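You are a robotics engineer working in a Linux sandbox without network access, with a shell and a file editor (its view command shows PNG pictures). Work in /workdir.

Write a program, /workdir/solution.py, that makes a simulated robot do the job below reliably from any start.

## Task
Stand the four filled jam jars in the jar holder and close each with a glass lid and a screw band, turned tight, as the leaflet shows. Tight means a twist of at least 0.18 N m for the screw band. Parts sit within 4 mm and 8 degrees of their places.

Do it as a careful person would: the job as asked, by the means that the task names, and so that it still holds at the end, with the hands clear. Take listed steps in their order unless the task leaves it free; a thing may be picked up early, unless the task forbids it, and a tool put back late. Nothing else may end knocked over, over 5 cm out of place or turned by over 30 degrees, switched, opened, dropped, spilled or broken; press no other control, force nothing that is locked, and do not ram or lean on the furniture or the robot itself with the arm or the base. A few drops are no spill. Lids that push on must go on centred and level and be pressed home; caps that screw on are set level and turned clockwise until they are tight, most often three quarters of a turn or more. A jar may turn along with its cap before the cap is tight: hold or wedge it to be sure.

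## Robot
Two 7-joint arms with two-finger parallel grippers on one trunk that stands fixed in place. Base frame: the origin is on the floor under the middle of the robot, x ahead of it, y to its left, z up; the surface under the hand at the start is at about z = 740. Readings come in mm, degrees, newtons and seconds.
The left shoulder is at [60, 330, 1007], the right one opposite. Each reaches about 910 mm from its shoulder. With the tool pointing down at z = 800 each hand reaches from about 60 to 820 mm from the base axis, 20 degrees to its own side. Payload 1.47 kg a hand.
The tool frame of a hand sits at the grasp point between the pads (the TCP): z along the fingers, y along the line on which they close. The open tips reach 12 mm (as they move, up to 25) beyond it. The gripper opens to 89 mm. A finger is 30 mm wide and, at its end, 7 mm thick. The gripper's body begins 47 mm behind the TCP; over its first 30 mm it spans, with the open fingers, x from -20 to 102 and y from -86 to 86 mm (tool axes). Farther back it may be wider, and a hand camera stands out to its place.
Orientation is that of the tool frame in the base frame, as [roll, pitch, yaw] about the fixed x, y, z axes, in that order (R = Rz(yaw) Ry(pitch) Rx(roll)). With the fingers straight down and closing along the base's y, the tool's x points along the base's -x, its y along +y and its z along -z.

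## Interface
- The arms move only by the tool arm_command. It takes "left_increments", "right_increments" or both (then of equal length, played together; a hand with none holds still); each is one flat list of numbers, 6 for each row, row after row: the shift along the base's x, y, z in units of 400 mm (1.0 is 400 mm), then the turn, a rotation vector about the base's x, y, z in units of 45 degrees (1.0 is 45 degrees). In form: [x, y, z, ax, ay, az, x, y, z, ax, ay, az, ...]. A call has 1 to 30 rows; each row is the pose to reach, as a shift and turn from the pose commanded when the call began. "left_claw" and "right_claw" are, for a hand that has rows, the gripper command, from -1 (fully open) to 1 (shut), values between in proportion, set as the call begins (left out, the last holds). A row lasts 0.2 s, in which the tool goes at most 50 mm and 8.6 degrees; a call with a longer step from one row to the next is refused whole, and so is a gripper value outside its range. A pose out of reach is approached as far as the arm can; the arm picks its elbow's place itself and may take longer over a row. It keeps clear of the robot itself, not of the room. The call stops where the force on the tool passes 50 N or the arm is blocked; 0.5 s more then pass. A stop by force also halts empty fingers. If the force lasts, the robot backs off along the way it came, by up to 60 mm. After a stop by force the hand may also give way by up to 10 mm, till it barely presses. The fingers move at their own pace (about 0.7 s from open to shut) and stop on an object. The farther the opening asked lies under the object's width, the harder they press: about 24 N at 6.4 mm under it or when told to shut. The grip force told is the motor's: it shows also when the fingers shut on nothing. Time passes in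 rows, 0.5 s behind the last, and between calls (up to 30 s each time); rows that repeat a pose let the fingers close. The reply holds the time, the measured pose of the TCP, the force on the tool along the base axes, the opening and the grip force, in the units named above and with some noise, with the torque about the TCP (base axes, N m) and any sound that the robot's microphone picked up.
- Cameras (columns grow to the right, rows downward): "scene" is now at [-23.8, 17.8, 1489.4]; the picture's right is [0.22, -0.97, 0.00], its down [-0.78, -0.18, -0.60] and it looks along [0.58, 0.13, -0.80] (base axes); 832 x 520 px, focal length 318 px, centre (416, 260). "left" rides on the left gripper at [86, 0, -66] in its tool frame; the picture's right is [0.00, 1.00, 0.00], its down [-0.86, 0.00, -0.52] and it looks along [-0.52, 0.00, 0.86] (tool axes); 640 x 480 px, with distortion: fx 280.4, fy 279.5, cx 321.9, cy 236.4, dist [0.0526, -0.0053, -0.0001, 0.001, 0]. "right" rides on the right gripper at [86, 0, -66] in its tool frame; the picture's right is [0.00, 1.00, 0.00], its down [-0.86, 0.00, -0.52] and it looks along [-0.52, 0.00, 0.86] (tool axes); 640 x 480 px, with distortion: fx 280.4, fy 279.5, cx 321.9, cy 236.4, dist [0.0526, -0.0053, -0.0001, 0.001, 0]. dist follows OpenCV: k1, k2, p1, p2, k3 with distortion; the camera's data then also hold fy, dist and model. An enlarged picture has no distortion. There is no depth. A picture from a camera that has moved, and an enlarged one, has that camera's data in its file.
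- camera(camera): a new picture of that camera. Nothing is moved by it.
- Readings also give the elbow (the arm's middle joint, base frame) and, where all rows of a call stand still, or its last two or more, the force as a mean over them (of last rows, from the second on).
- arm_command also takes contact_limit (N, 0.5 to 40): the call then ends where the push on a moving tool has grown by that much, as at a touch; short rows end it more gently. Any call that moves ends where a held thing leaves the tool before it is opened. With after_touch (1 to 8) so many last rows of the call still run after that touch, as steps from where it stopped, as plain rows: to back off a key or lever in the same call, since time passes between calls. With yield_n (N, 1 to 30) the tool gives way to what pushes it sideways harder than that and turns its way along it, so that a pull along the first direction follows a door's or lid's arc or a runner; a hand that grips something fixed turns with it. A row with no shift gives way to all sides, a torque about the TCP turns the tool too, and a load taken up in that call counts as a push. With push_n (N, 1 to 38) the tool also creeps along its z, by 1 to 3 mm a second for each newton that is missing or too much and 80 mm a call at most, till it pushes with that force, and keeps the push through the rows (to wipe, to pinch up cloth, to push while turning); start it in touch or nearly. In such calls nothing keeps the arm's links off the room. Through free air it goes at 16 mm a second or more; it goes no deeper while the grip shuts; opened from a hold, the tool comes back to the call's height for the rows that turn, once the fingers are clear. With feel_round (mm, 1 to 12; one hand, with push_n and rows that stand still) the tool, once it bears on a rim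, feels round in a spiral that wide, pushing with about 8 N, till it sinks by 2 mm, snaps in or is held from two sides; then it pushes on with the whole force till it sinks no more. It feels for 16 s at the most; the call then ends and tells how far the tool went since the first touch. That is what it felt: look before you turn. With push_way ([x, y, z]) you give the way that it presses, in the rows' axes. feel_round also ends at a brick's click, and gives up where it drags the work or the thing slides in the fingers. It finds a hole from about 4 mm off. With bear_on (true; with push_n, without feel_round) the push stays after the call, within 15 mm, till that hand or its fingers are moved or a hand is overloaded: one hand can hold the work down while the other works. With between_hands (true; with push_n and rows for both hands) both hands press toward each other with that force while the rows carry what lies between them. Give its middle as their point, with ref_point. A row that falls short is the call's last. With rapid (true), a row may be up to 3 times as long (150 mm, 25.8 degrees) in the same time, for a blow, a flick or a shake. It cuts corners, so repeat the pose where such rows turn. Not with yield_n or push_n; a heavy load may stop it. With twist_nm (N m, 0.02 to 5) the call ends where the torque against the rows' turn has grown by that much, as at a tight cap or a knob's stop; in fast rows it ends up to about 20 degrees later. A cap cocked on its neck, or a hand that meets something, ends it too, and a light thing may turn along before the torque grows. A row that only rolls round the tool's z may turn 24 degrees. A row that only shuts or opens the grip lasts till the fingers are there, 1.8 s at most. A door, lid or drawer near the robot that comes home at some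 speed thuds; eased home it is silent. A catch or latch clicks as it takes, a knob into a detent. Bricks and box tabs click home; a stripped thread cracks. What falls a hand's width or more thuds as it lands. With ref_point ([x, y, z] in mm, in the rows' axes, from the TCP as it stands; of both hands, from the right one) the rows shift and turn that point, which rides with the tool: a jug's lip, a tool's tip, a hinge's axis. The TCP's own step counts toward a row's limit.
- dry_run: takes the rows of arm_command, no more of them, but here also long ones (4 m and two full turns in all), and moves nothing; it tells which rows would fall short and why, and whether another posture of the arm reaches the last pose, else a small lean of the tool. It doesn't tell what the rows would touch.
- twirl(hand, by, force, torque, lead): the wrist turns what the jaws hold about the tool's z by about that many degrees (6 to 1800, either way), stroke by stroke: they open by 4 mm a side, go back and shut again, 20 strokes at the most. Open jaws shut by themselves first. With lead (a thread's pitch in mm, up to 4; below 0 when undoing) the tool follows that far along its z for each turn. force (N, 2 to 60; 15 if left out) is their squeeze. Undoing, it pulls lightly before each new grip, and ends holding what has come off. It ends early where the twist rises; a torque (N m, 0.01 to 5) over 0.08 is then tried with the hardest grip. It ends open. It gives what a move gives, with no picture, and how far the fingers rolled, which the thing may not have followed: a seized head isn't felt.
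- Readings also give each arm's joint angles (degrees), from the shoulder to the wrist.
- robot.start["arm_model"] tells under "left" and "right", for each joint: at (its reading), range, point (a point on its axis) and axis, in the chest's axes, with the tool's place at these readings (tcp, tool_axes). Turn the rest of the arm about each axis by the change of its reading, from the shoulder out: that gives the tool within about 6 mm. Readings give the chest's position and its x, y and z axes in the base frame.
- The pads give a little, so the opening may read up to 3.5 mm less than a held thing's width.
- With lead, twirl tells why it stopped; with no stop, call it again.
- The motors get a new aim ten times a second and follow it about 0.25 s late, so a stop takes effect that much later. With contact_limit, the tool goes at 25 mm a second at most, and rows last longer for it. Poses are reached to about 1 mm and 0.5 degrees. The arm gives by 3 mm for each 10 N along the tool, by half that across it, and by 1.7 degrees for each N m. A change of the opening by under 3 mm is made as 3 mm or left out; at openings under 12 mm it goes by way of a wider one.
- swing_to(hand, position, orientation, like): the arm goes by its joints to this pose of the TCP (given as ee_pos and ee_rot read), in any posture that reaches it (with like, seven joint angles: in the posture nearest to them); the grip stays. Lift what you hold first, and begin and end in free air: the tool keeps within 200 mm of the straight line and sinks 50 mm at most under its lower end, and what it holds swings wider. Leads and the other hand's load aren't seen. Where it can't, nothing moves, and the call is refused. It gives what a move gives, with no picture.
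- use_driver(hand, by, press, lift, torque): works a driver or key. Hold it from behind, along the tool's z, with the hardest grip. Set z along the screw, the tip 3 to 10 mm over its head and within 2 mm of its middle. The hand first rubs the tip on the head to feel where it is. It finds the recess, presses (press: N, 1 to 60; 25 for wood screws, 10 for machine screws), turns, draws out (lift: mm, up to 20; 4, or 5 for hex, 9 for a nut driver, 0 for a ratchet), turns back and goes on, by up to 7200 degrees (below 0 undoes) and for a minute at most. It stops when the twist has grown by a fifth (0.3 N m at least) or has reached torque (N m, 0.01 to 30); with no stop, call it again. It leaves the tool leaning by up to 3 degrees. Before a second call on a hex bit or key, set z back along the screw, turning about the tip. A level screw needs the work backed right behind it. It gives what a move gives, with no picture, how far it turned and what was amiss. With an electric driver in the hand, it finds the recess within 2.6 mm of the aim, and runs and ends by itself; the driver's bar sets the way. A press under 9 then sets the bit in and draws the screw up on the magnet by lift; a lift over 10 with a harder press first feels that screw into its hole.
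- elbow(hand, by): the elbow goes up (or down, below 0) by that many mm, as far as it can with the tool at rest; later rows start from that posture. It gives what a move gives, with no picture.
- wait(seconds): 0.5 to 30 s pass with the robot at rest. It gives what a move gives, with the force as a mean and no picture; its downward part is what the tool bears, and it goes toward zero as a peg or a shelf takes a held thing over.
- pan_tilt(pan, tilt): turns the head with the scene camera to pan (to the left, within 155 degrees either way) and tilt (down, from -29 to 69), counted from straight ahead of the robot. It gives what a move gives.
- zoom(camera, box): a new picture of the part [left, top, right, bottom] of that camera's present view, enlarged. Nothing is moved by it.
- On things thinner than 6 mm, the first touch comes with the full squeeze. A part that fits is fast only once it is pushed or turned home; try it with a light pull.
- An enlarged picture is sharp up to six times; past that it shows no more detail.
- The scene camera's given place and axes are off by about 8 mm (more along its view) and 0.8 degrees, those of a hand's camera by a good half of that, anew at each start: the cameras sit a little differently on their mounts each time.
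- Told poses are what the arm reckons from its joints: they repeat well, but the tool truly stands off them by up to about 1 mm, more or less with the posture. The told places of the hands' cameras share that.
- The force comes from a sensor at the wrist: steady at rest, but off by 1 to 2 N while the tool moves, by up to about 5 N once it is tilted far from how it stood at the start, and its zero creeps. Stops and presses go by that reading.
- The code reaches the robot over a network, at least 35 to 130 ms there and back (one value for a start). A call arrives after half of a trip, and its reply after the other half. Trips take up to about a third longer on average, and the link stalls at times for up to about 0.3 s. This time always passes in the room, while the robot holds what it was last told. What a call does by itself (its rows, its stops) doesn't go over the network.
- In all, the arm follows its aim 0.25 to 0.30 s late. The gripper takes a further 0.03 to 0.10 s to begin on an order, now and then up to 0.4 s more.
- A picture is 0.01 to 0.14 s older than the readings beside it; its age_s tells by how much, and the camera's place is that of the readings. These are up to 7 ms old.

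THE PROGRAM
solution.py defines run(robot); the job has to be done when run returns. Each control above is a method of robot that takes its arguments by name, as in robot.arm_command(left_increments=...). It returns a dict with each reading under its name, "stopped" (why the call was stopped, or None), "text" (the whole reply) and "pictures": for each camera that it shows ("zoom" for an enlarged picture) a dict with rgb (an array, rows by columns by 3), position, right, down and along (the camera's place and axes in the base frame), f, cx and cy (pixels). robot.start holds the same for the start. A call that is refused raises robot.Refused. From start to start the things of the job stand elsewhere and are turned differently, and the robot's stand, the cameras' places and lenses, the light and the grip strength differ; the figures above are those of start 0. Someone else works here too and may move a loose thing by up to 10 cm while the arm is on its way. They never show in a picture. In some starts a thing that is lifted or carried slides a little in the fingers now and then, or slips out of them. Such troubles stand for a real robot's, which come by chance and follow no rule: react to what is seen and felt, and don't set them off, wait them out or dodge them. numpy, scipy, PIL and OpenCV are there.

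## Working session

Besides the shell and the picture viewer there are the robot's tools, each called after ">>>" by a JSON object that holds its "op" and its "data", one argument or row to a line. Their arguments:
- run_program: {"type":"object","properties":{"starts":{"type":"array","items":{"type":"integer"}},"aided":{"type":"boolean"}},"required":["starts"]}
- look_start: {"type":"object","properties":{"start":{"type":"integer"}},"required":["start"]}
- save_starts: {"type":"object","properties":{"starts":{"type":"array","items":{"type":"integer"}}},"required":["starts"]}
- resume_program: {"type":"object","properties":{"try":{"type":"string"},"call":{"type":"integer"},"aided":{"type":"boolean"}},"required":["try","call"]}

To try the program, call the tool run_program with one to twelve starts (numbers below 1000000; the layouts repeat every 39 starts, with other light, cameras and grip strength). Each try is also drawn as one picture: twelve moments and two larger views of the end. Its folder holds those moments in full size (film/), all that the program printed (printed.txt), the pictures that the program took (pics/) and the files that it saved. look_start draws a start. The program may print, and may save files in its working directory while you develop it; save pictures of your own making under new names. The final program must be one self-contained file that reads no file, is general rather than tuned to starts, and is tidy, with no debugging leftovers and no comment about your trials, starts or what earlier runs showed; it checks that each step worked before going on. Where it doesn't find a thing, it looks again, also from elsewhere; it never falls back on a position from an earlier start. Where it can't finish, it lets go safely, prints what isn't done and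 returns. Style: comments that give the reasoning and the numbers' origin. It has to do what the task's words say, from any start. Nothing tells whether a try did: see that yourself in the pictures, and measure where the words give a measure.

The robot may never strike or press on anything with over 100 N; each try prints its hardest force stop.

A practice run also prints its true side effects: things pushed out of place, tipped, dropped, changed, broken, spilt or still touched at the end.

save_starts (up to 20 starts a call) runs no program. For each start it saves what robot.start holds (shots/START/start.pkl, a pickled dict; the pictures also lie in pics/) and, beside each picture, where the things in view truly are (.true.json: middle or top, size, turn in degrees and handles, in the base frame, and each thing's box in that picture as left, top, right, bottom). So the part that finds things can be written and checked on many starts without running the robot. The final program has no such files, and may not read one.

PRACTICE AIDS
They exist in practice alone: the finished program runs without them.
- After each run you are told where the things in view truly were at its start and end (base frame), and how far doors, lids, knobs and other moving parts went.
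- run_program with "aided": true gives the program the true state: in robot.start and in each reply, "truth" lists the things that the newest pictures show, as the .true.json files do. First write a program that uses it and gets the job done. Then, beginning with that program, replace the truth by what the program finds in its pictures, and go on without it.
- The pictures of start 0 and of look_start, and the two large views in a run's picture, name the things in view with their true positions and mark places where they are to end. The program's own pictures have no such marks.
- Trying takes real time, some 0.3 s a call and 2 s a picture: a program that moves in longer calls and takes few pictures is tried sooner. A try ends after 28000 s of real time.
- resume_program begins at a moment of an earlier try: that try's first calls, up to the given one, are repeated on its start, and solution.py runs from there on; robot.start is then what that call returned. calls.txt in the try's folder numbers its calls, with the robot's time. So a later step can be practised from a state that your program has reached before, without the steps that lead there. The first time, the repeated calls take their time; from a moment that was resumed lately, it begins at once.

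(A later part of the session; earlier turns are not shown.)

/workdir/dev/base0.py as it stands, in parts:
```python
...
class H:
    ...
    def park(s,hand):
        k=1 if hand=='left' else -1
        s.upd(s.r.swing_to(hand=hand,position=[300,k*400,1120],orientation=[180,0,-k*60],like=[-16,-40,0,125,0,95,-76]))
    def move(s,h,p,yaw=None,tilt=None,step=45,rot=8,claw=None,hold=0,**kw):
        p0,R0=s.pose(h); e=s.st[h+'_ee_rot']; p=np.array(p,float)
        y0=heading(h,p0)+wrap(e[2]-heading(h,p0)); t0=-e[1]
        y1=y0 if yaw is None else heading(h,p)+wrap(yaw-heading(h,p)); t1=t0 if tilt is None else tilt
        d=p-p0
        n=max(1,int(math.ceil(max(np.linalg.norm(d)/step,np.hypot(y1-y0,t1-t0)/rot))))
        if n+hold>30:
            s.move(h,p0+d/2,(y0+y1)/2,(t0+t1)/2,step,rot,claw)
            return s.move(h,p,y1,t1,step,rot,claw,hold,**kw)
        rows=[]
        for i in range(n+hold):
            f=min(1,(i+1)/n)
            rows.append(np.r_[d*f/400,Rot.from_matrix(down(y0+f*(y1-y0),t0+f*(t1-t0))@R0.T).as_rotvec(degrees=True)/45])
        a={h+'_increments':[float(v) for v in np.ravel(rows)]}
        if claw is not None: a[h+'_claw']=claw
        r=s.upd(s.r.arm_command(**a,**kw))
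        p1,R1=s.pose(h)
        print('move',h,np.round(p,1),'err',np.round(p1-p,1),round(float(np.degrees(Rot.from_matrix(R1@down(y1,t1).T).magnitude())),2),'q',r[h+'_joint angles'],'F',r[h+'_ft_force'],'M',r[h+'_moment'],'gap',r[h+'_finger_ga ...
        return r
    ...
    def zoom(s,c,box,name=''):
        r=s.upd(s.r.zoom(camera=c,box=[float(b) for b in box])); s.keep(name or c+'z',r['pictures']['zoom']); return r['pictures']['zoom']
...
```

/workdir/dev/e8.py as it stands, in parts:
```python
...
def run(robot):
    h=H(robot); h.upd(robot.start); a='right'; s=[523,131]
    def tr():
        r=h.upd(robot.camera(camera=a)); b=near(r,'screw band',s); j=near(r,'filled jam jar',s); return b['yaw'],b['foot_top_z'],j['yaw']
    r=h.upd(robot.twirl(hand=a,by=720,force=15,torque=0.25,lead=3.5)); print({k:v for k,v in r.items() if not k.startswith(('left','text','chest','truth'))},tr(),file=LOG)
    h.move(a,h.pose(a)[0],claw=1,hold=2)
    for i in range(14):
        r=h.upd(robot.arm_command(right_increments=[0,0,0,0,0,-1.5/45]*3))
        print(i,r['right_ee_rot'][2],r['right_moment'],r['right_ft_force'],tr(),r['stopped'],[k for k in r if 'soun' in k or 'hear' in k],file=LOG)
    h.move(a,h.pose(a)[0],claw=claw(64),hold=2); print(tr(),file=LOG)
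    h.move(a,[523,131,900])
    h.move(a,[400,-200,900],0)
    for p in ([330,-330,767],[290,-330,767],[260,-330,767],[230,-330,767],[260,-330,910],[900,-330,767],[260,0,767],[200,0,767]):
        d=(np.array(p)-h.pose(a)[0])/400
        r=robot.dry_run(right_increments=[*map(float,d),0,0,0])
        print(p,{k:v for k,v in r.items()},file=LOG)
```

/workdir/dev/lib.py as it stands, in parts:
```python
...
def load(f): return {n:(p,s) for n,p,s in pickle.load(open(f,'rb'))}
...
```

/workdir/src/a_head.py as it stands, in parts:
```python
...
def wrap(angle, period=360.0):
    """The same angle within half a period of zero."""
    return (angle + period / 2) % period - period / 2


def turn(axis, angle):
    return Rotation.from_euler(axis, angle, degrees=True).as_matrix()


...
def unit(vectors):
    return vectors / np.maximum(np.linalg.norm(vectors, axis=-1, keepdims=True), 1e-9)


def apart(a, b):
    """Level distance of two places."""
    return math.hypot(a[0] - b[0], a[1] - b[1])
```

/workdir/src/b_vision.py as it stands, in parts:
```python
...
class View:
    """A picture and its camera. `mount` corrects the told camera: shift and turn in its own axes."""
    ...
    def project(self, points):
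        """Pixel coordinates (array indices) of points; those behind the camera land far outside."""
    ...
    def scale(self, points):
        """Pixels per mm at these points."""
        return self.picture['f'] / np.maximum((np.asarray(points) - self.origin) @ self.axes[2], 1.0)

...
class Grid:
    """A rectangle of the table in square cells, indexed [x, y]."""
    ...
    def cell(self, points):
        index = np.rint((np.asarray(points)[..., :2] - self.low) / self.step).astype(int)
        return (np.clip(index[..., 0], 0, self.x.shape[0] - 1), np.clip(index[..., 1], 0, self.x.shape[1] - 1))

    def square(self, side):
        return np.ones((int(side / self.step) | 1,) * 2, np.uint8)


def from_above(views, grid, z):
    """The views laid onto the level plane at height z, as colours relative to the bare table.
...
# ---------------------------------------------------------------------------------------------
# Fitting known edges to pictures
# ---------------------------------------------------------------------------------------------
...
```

View /workdir/out/g.png

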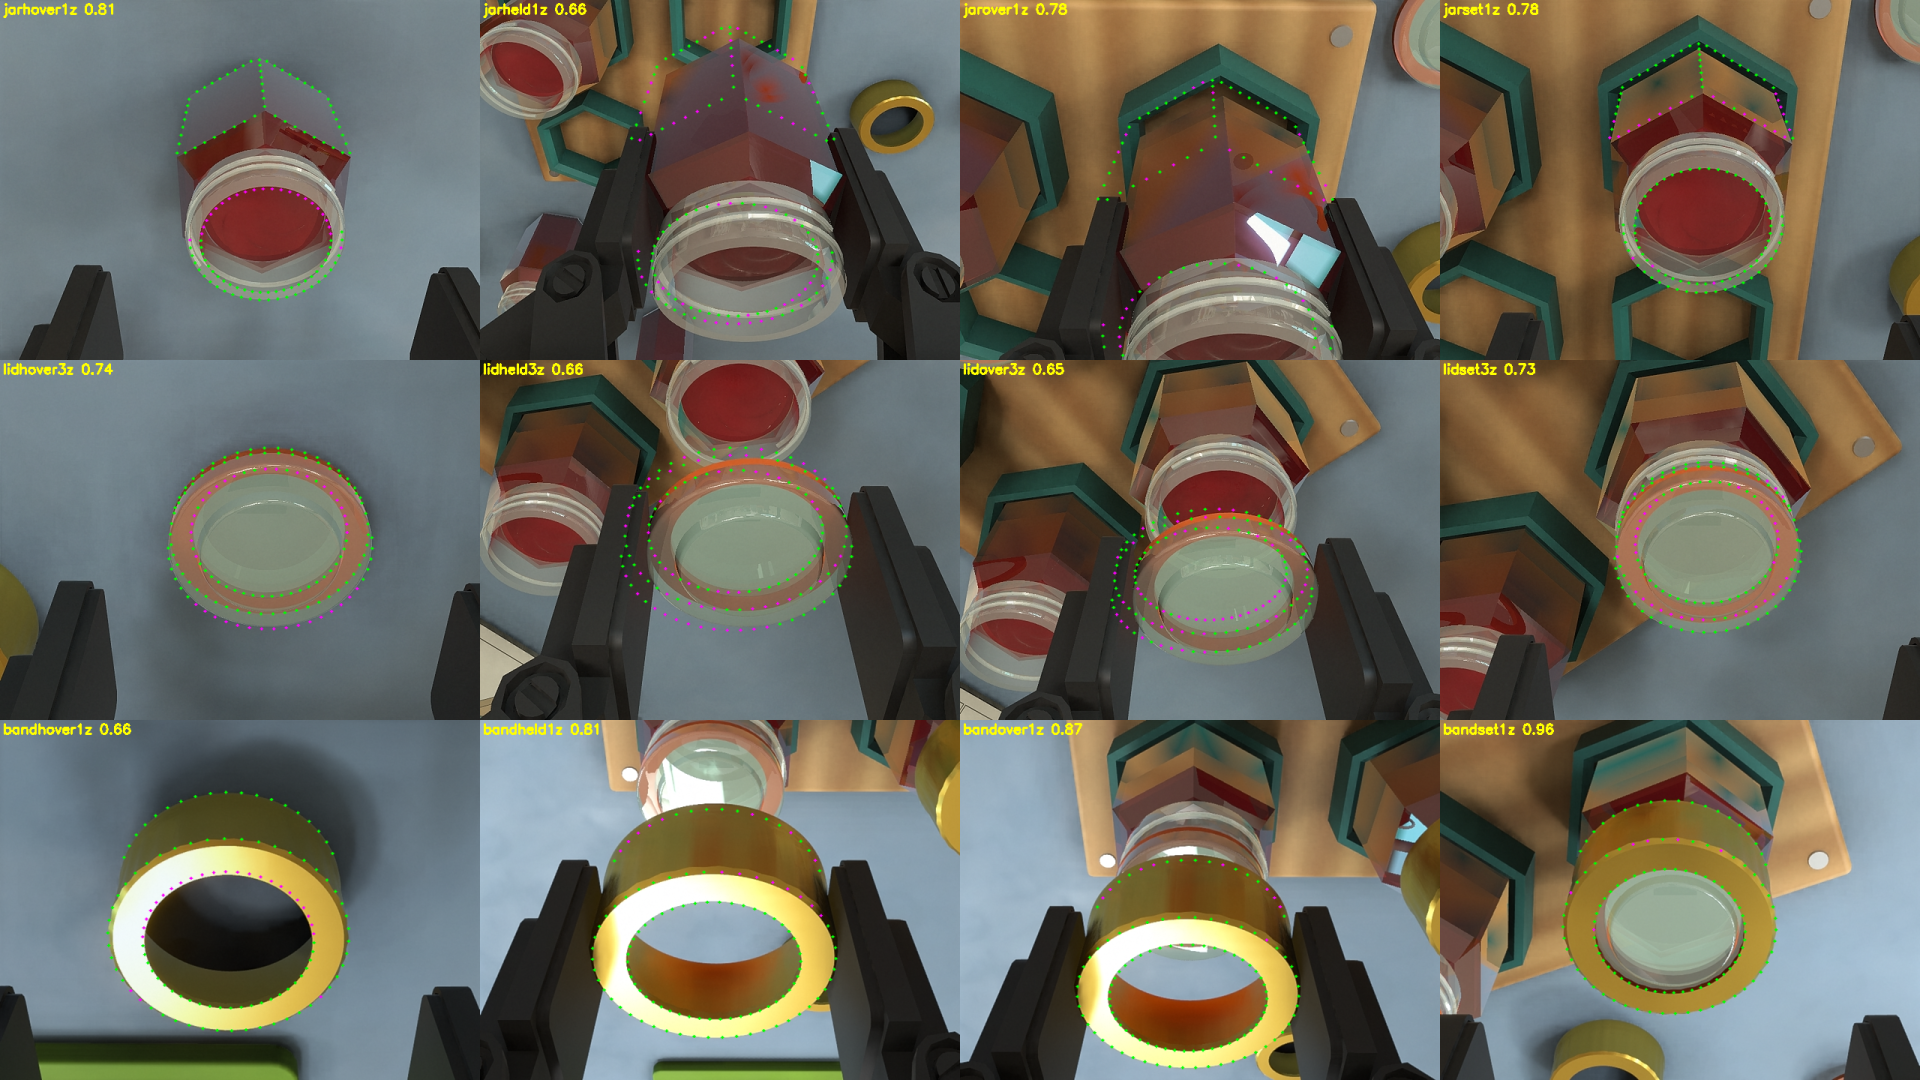

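```bash
cd /workdir; cat > src/c_table.py <<'EOF'


# ---------------------------------------------------------------------------------------------
# What is on the table
# ---------------------------------------------------------------------------------------------

@dataclass(eq=False)
class Part:
    kind: Kind
    place: np.ndarray  # under its middle
    yaw: float = 0.0


@dataclass(eq=False)
class Socket:
    place: np.ndarray  # the middle of its floor
    yaw: float  # of a flat
    stack: list  # the parts in it, from the bottom up


class Table:
    """The fixtures, the holder and the loose parts: everything a hand has to keep clear of."""

    def __init__(self, views, centre, yaw):
        self.centre, self.yaw = centre, yaw
        self.sockets = [Socket(centre + turn('z', yaw) @ offset + BOARD_TOP * UP, yaw, []) for offset in SOCKET_OFFSETS]
        self.loose = []
        self.grid = grid = Grid((200, -650), (1100, 700), 5.0)
        red, yellow, _ = from_above(views, grid, TABLE)
        # The table's own colour varies by under 0.06, the palest fixture differs by 0.2.
        foreign = (cv2.blur(np.nan_to_num(np.abs(red) + np.abs(yellow)), (3, 3)) > 0.12).astype(np.uint8)
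        foreign[self.off_board(np.stack([grid.x, grid.y, 0 * grid.x], -1)) < 20] = 0
        # Nothing of the job covers a square of 90 mm, so what does is a fixture.
        fixed = cv2.morphologyEx(ndimage.binary_fill_holes(foreign).astype(np.uint8), cv2.MORPH_OPEN, grid.square(90),
                                 borderValue=0) > 0
        # One that hides the table up to the far end stands upright: a wall, or a leaflet, which
        # leans back at a slope of 1.7. The others are boards with things under 30 mm high on them.
        hidden = cv2.morphologyEx((fixed | np.isnan(red)).astype(np.uint8), cv2.MORPH_CLOSE, np.ones((5, 1), np.uint8))
        upright = np.cumprod(hidden[::-1], axis=0)[::-1] * (np.cumsum(fixed, axis=0) > 0)
        height = np.maximum(30.0 * fixed, 1.7 * grid.step * np.cumsum(upright, axis=0))
        levels = (np.arange(70) + 0.5) * grid.step
        self.room = ndimage.distance_transform_edt(levels > height[..., None], sampling=grid.step) - grid.step / 2

    def off_board(self, points):
        """Level distance from the holder's board."""
        local = np.abs((points - self.centre) @ turn('z', self.yaw))[..., :2]
        return np.linalg.norm(np.maximum(local - BOARD_HALF, 0), axis=-1)

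    def off_fixtures(self, points):
        level = np.clip((points[..., 2] - TABLE) // self.grid.step, 0, self.room.shape[2] - 1).astype(int)
        return self.room[(*self.grid.cell(points), level)]

    def clearance(self, points, spared=()):
        """The least distance from these points to anything but the table top and the spared parts."""
        z = points[..., 2]
        parts = self.loose + [part for socket in self.sockets for part in socket.stack]
        posts = [(part.place, part.kind.radius, part.kind.height) for part in parts if part not in spared]
        posts += [(socket.place, SOCKET_OUTER / math.cos(math.pi / 6), SOCKET_WALL) for socket in self.sockets]
        least = min(self.off_fixtures(points).min(),
                    np.hypot(self.off_board(points), np.maximum(z - TABLE - BOARD_TOP, 0)).min())
        for place, radius, height in posts:
            beside = np.hypot(points[..., 0] - place[0], points[..., 1] - place[1]) - radius
            least = min(least, np.hypot(np.maximum(beside, 0), np.maximum(z - place[2] - height, 0)).min())
        return least

    def has_room_for(self, place):
        """Whether a part that isn't on the map yet could stand here."""
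        return (self.off_board(place) > 10 and self.off_fixtures(place) > 10
                and all(apart(place, part.place) > 35 for part in self.loose))

    def lying(self, kind):
        return [part for part in self.loose if part.kind is kind]

    def waiting_for(self, kind):
        """The sockets whose next part is of this kind."""
        return [socket for socket in self.sockets if len(socket.stack) == KINDS.index(kind)]
EOF
cat > src/d_arm.py <<'EOF'


# ---------------------------------------------------------------------------------------------
# The arms
# ---------------------------------------------------------------------------------------------

class Trouble(Exception):
    """A step didn't work out."""


@dataclass(frozen=True)
class Pose:
    """Of the TCP. The tool's x, the camera's side, has bearing `yaw`; the fingers lean that way by `tilt`."""
    place: np.ndarray
    yaw: float
    tilt: float = 0.0

    @property
    def axes(self):
        return turn('xyz', [180, -self.tilt, self.yaw])

    def shifted(self, by):
        return replace(self, place=self.place + by)

    def at_height(self, z):
        return self.shifted((z - self.place[2]) * UP)


def finger_reach(gap):
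    """How far the tips stand beyond the TCP; they swing on an arc, measured from the side."""
    return float(np.interp(gap, [20, 44, 52, 62, 75, 89], [25.1, 23.6, 22.5, 20.6, 17.1, 12.1]))


@functools.lru_cache(maxsize=None)
def hand_outline(gap):
    """Points on the gripper at this opening, in tool axes, from side views of it."""
    tip, pad, knuckle = finger_reach(gap), gap / 2, 50 + 0.42 * gap
    boxes = [((-15, 15), (pad, pad + 7), (tip - 10, tip)),  # fingertip
             ((-15, 15), (pad, pad + 13), (tip - 50, tip - 10)),  # finger
             ((-8, 8), (pad, (pad + 13 + knuckle) / 2), (-50, tip - 50)),  # its link
             ((-8, 8), (pad, knuckle), (-80, -45)),  # its knuckle
             ((-30, 35), (0, 52), (-160, -47)),  # body
             ((-52, 45), (0, 45), (-250, -80)),  # connector and wrist
             ((35, 112), (0, 20), (-100, -52))]  # camera
    half = []
    for box in boxes:
        lines = [np.linspace(low, high, math.ceil((high - low) / 12) + 1) for low, high in box]
        points = np.array(list(itertools.product(*lines)))
        half.append(points[((points == np.min(box, 1)) | (points == np.max(box, 1))).any(1)])
    half = np.vstack(half)
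    return np.vstack([half, half * [1, -1, 1]])


class Camera:
    def __init__(self, robot, name):
        self.robot, self.name = robot, name
        self.mount = np.zeros(6)

    def view(self):
        return View(self.robot.camera(camera=self.name)['pictures'][self.name], self.mount)

    def close_up(self, wide, middle, radius):
        """An enlarged view of what lies within `radius` of a point; `wide` is the present view."""
        half = float(wide.scale(middle)) * radius * np.array([wide.width / wide.height, 1])
        size = np.array([wide.width, wide.height])
        half = np.minimum(half, size / 2)
        centre = np.clip(wide.project(middle), half, size - half)
        box = np.r_[centre - half, centre + half].tolist()
        return View(self.robot.zoom(camera=self.name, box=box)['pictures']['zoom'], self.mount)


class Arm:
    def __init__(self, robot, name, side):
        self.robot, self.name, self.side = robot, name, side
        self.shoulder = np.array([60.0, 330.0 * side, 1007.0])
        self.camera = Camera(robot, name)
        self.readings = dict(robot.start)
        self.parked = False

    def call(self, control, **arguments):
        """Works a control that moves this arm, and returns why it stopped early, if it did."""
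        self.readings = getattr(self.robot, control)(**arguments)
        self.parked = False
        return self.readings['stopped']

    @property
    def place(self):
        return np.array(self.readings[self.name + '_ee_pos'])

    @property
    def axes(self):
        return turn('xyz', self.readings[self.name + '_ee_rot'])

    @property
    def pose(self):
        _, pitch, yaw = self.readings[self.name + '_ee_rot']
        return Pose(self.place, yaw, -pitch)

    @property
    def gap(self):
        return self.readings[self.name + '_finger_gap']

    def heading(self, place):
        return math.degrees(math.atan2(place[1] - self.shoulder[1], place[0] - self.shoulder[0]))

    def roll(self, pose):
        """The yaw counted from the arm's heading. The last joint follows it, and ends at 175."""
        return wrap(pose.yaw - self.heading(pose.place))

    def stretch(self, pose):
        """Shoulder to wrist. By the arm model the wrist lies 247 behind the TCP and 76 off the tool's axis."""
        along = pose.axes[:, 2]
        toward = self.shoulder - (pose.place - 247 * along)
        return float(np.linalg.norm(toward - 76 * unit(toward - (toward @ along) * along)))

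    def reaches(self, pose):
        # Straight, the arm spans 649; nearer than 210 to the shoulder it folds against the trunk.
        return self.stretch(pose) < 644 and apart(pose.place, self.shoulder) > 210 and abs(self.roll(pose)) < 150

    def line(self, start, goal, step):
        """Poses on the way, at most `step` mm and 8 degrees apart, that never turn the last joint past its end."""
        roll = self.roll(start)
        change = self.roll(goal) - roll
        turned = abs(change) + abs(wrap(self.heading(goal.place) - self.heading(start.place))) + abs(goal.tilt - start.tilt)
        count = max(math.ceil(max(np.linalg.norm(goal.place - start.place) / step, turned / 7.5)), 1)
        while True:
            poses = [start]
            for part in np.arange(1, count + 1) / count:
                place = start.place + part * (goal.place - start.place)
                poses.append(Pose(place, self.heading(place) + roll + part * change,
                                  start.tilt + part * (goal.tilt - start.tilt)))
            if all(math.hypot(wrap(b.yaw - a.yaw), b.tilt - a.tilt) < 8 for a, b in zip(poses, poses[1:])):
                return poses[1:]
            count += 1

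    def follow(self, poses, **options):
        """Runs through the poses, 30 to a call. Returns why it stopped early, if it did."""
        for first in range(0, len(poses), 30):
            rows = [np.r_[(pose.place - self.place) / 400,
                          Rotation.from_matrix(pose.axes @ self.axes.T).as_rotvec(degrees=True) / 45]
                    for pose in poses[first:first + 30]]
            stopped = self.call('arm_command', **{self.name + '_increments': np.ravel(rows).tolist()}, **options)
            if stopped:
                return stopped
        return None

    def move(self, goal, step=35.0):
        """A straight move through free air."""
        stopped = self.follow(self.line(self.pose, goal, step))
        if stopped or np.linalg.norm(self.place - goal.place) > 8:
            raise Trouble(f'the {self.name} arm did not arrive: {stopped or "it fell short"}')

    def feel(self, goal, force, step=2.5):
        """A slow move that ends at a touch. The stop lags, so short rows keep the touch light."""
        return self.follow(self.line(self.pose, goal, step), contact_limit=force)

    def grip(self, gap):
        """Drives the fingers to this opening; 0 squeezes whatever is between them."""
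        self.call('arm_command', **{self.name + '_increments': [0.0] * 12,
                                    self.name + '_claw': float(np.clip(1 - 2 * gap / 89, -1, 1))})

    def park(self):
        """High, near and to its own side, out of the head camera's way, with the last joint far from its ends."""
        if not self.parked:
            self.call('swing_to', hand=self.name, position=[300, 400 * self.side, 1120],
                      orientation=[180, 0, -60 * self.side], like=[-16, -40, 0, 125, 0, 95, -76])
            self.parked = True
EOF
grep -n "joint\|q \[" runs/009_start2/log.txt | head -3 | cut -c1-200; python - <<'EOF'
import pickle
L=pickle.load(open('/workdir/runs/009_start2/log.pkl','rb'))
s=L[0][2]; print(s['left_joint angles'],s['right_joint angles'], s.keys())
EOF
```

```text
1:move left [337.4 249.8 890. ] err [ 0.2 -0.6  0. ] 0.26 q [2.1, -31.7, 14.4, 158.6, 9.2, 52.7, -80.5] F [0.3, 0.0, -0.6] M [-0.02, 0.04, 0.0] gap 70.0 0.1 None t 7.8
2:move left [505.8 265.4 890. ] err [0.3 0.6 0. ] 0.02 q [-18.0, 2.2, 26.3, 128.1, -1.3, 49.9, 37.9] F [-0.3, 0.0, 0.2] M [-0.01, -0.04, -0.01] gap 70.0 0.1 None t 11.5
3:move left [635.8 284.9 890. ] err [-0.2  0.1  0.3] 0.28 q [-7.9, 25.4, 14.7, 96.8, -7.3, 59.0, 137.3] F [0.0, 0.0, 0.5] M [0.0, -0.01, -0.01] gap 70.0 0.1 None t 14.8
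[-15.2, -42.5, -0.6, 127.3, -0.4, 95.4, -75.8] [-15.3, -42.6, -0.6, 127.3, -0.4, 95.4, -75.7] dict_keys(['stopped', 'text', 't', 'left_ee_pos', 'left_ee_rot', 'left_ft_force', 'left_moment', 'left_finger_gap', 'left_finger_force', 'left_joint angles', 'left_elbow', 'right_ee_pos', 'right_ee_rot', 'right_ft_force', 'right_moment', 'right_finger_gap', 'right_finger_force', 'right_joint angles', 'right_elbow', 'chest position', 'chest axes', 'head pan, tilt', 'truth', 'taken'])
```

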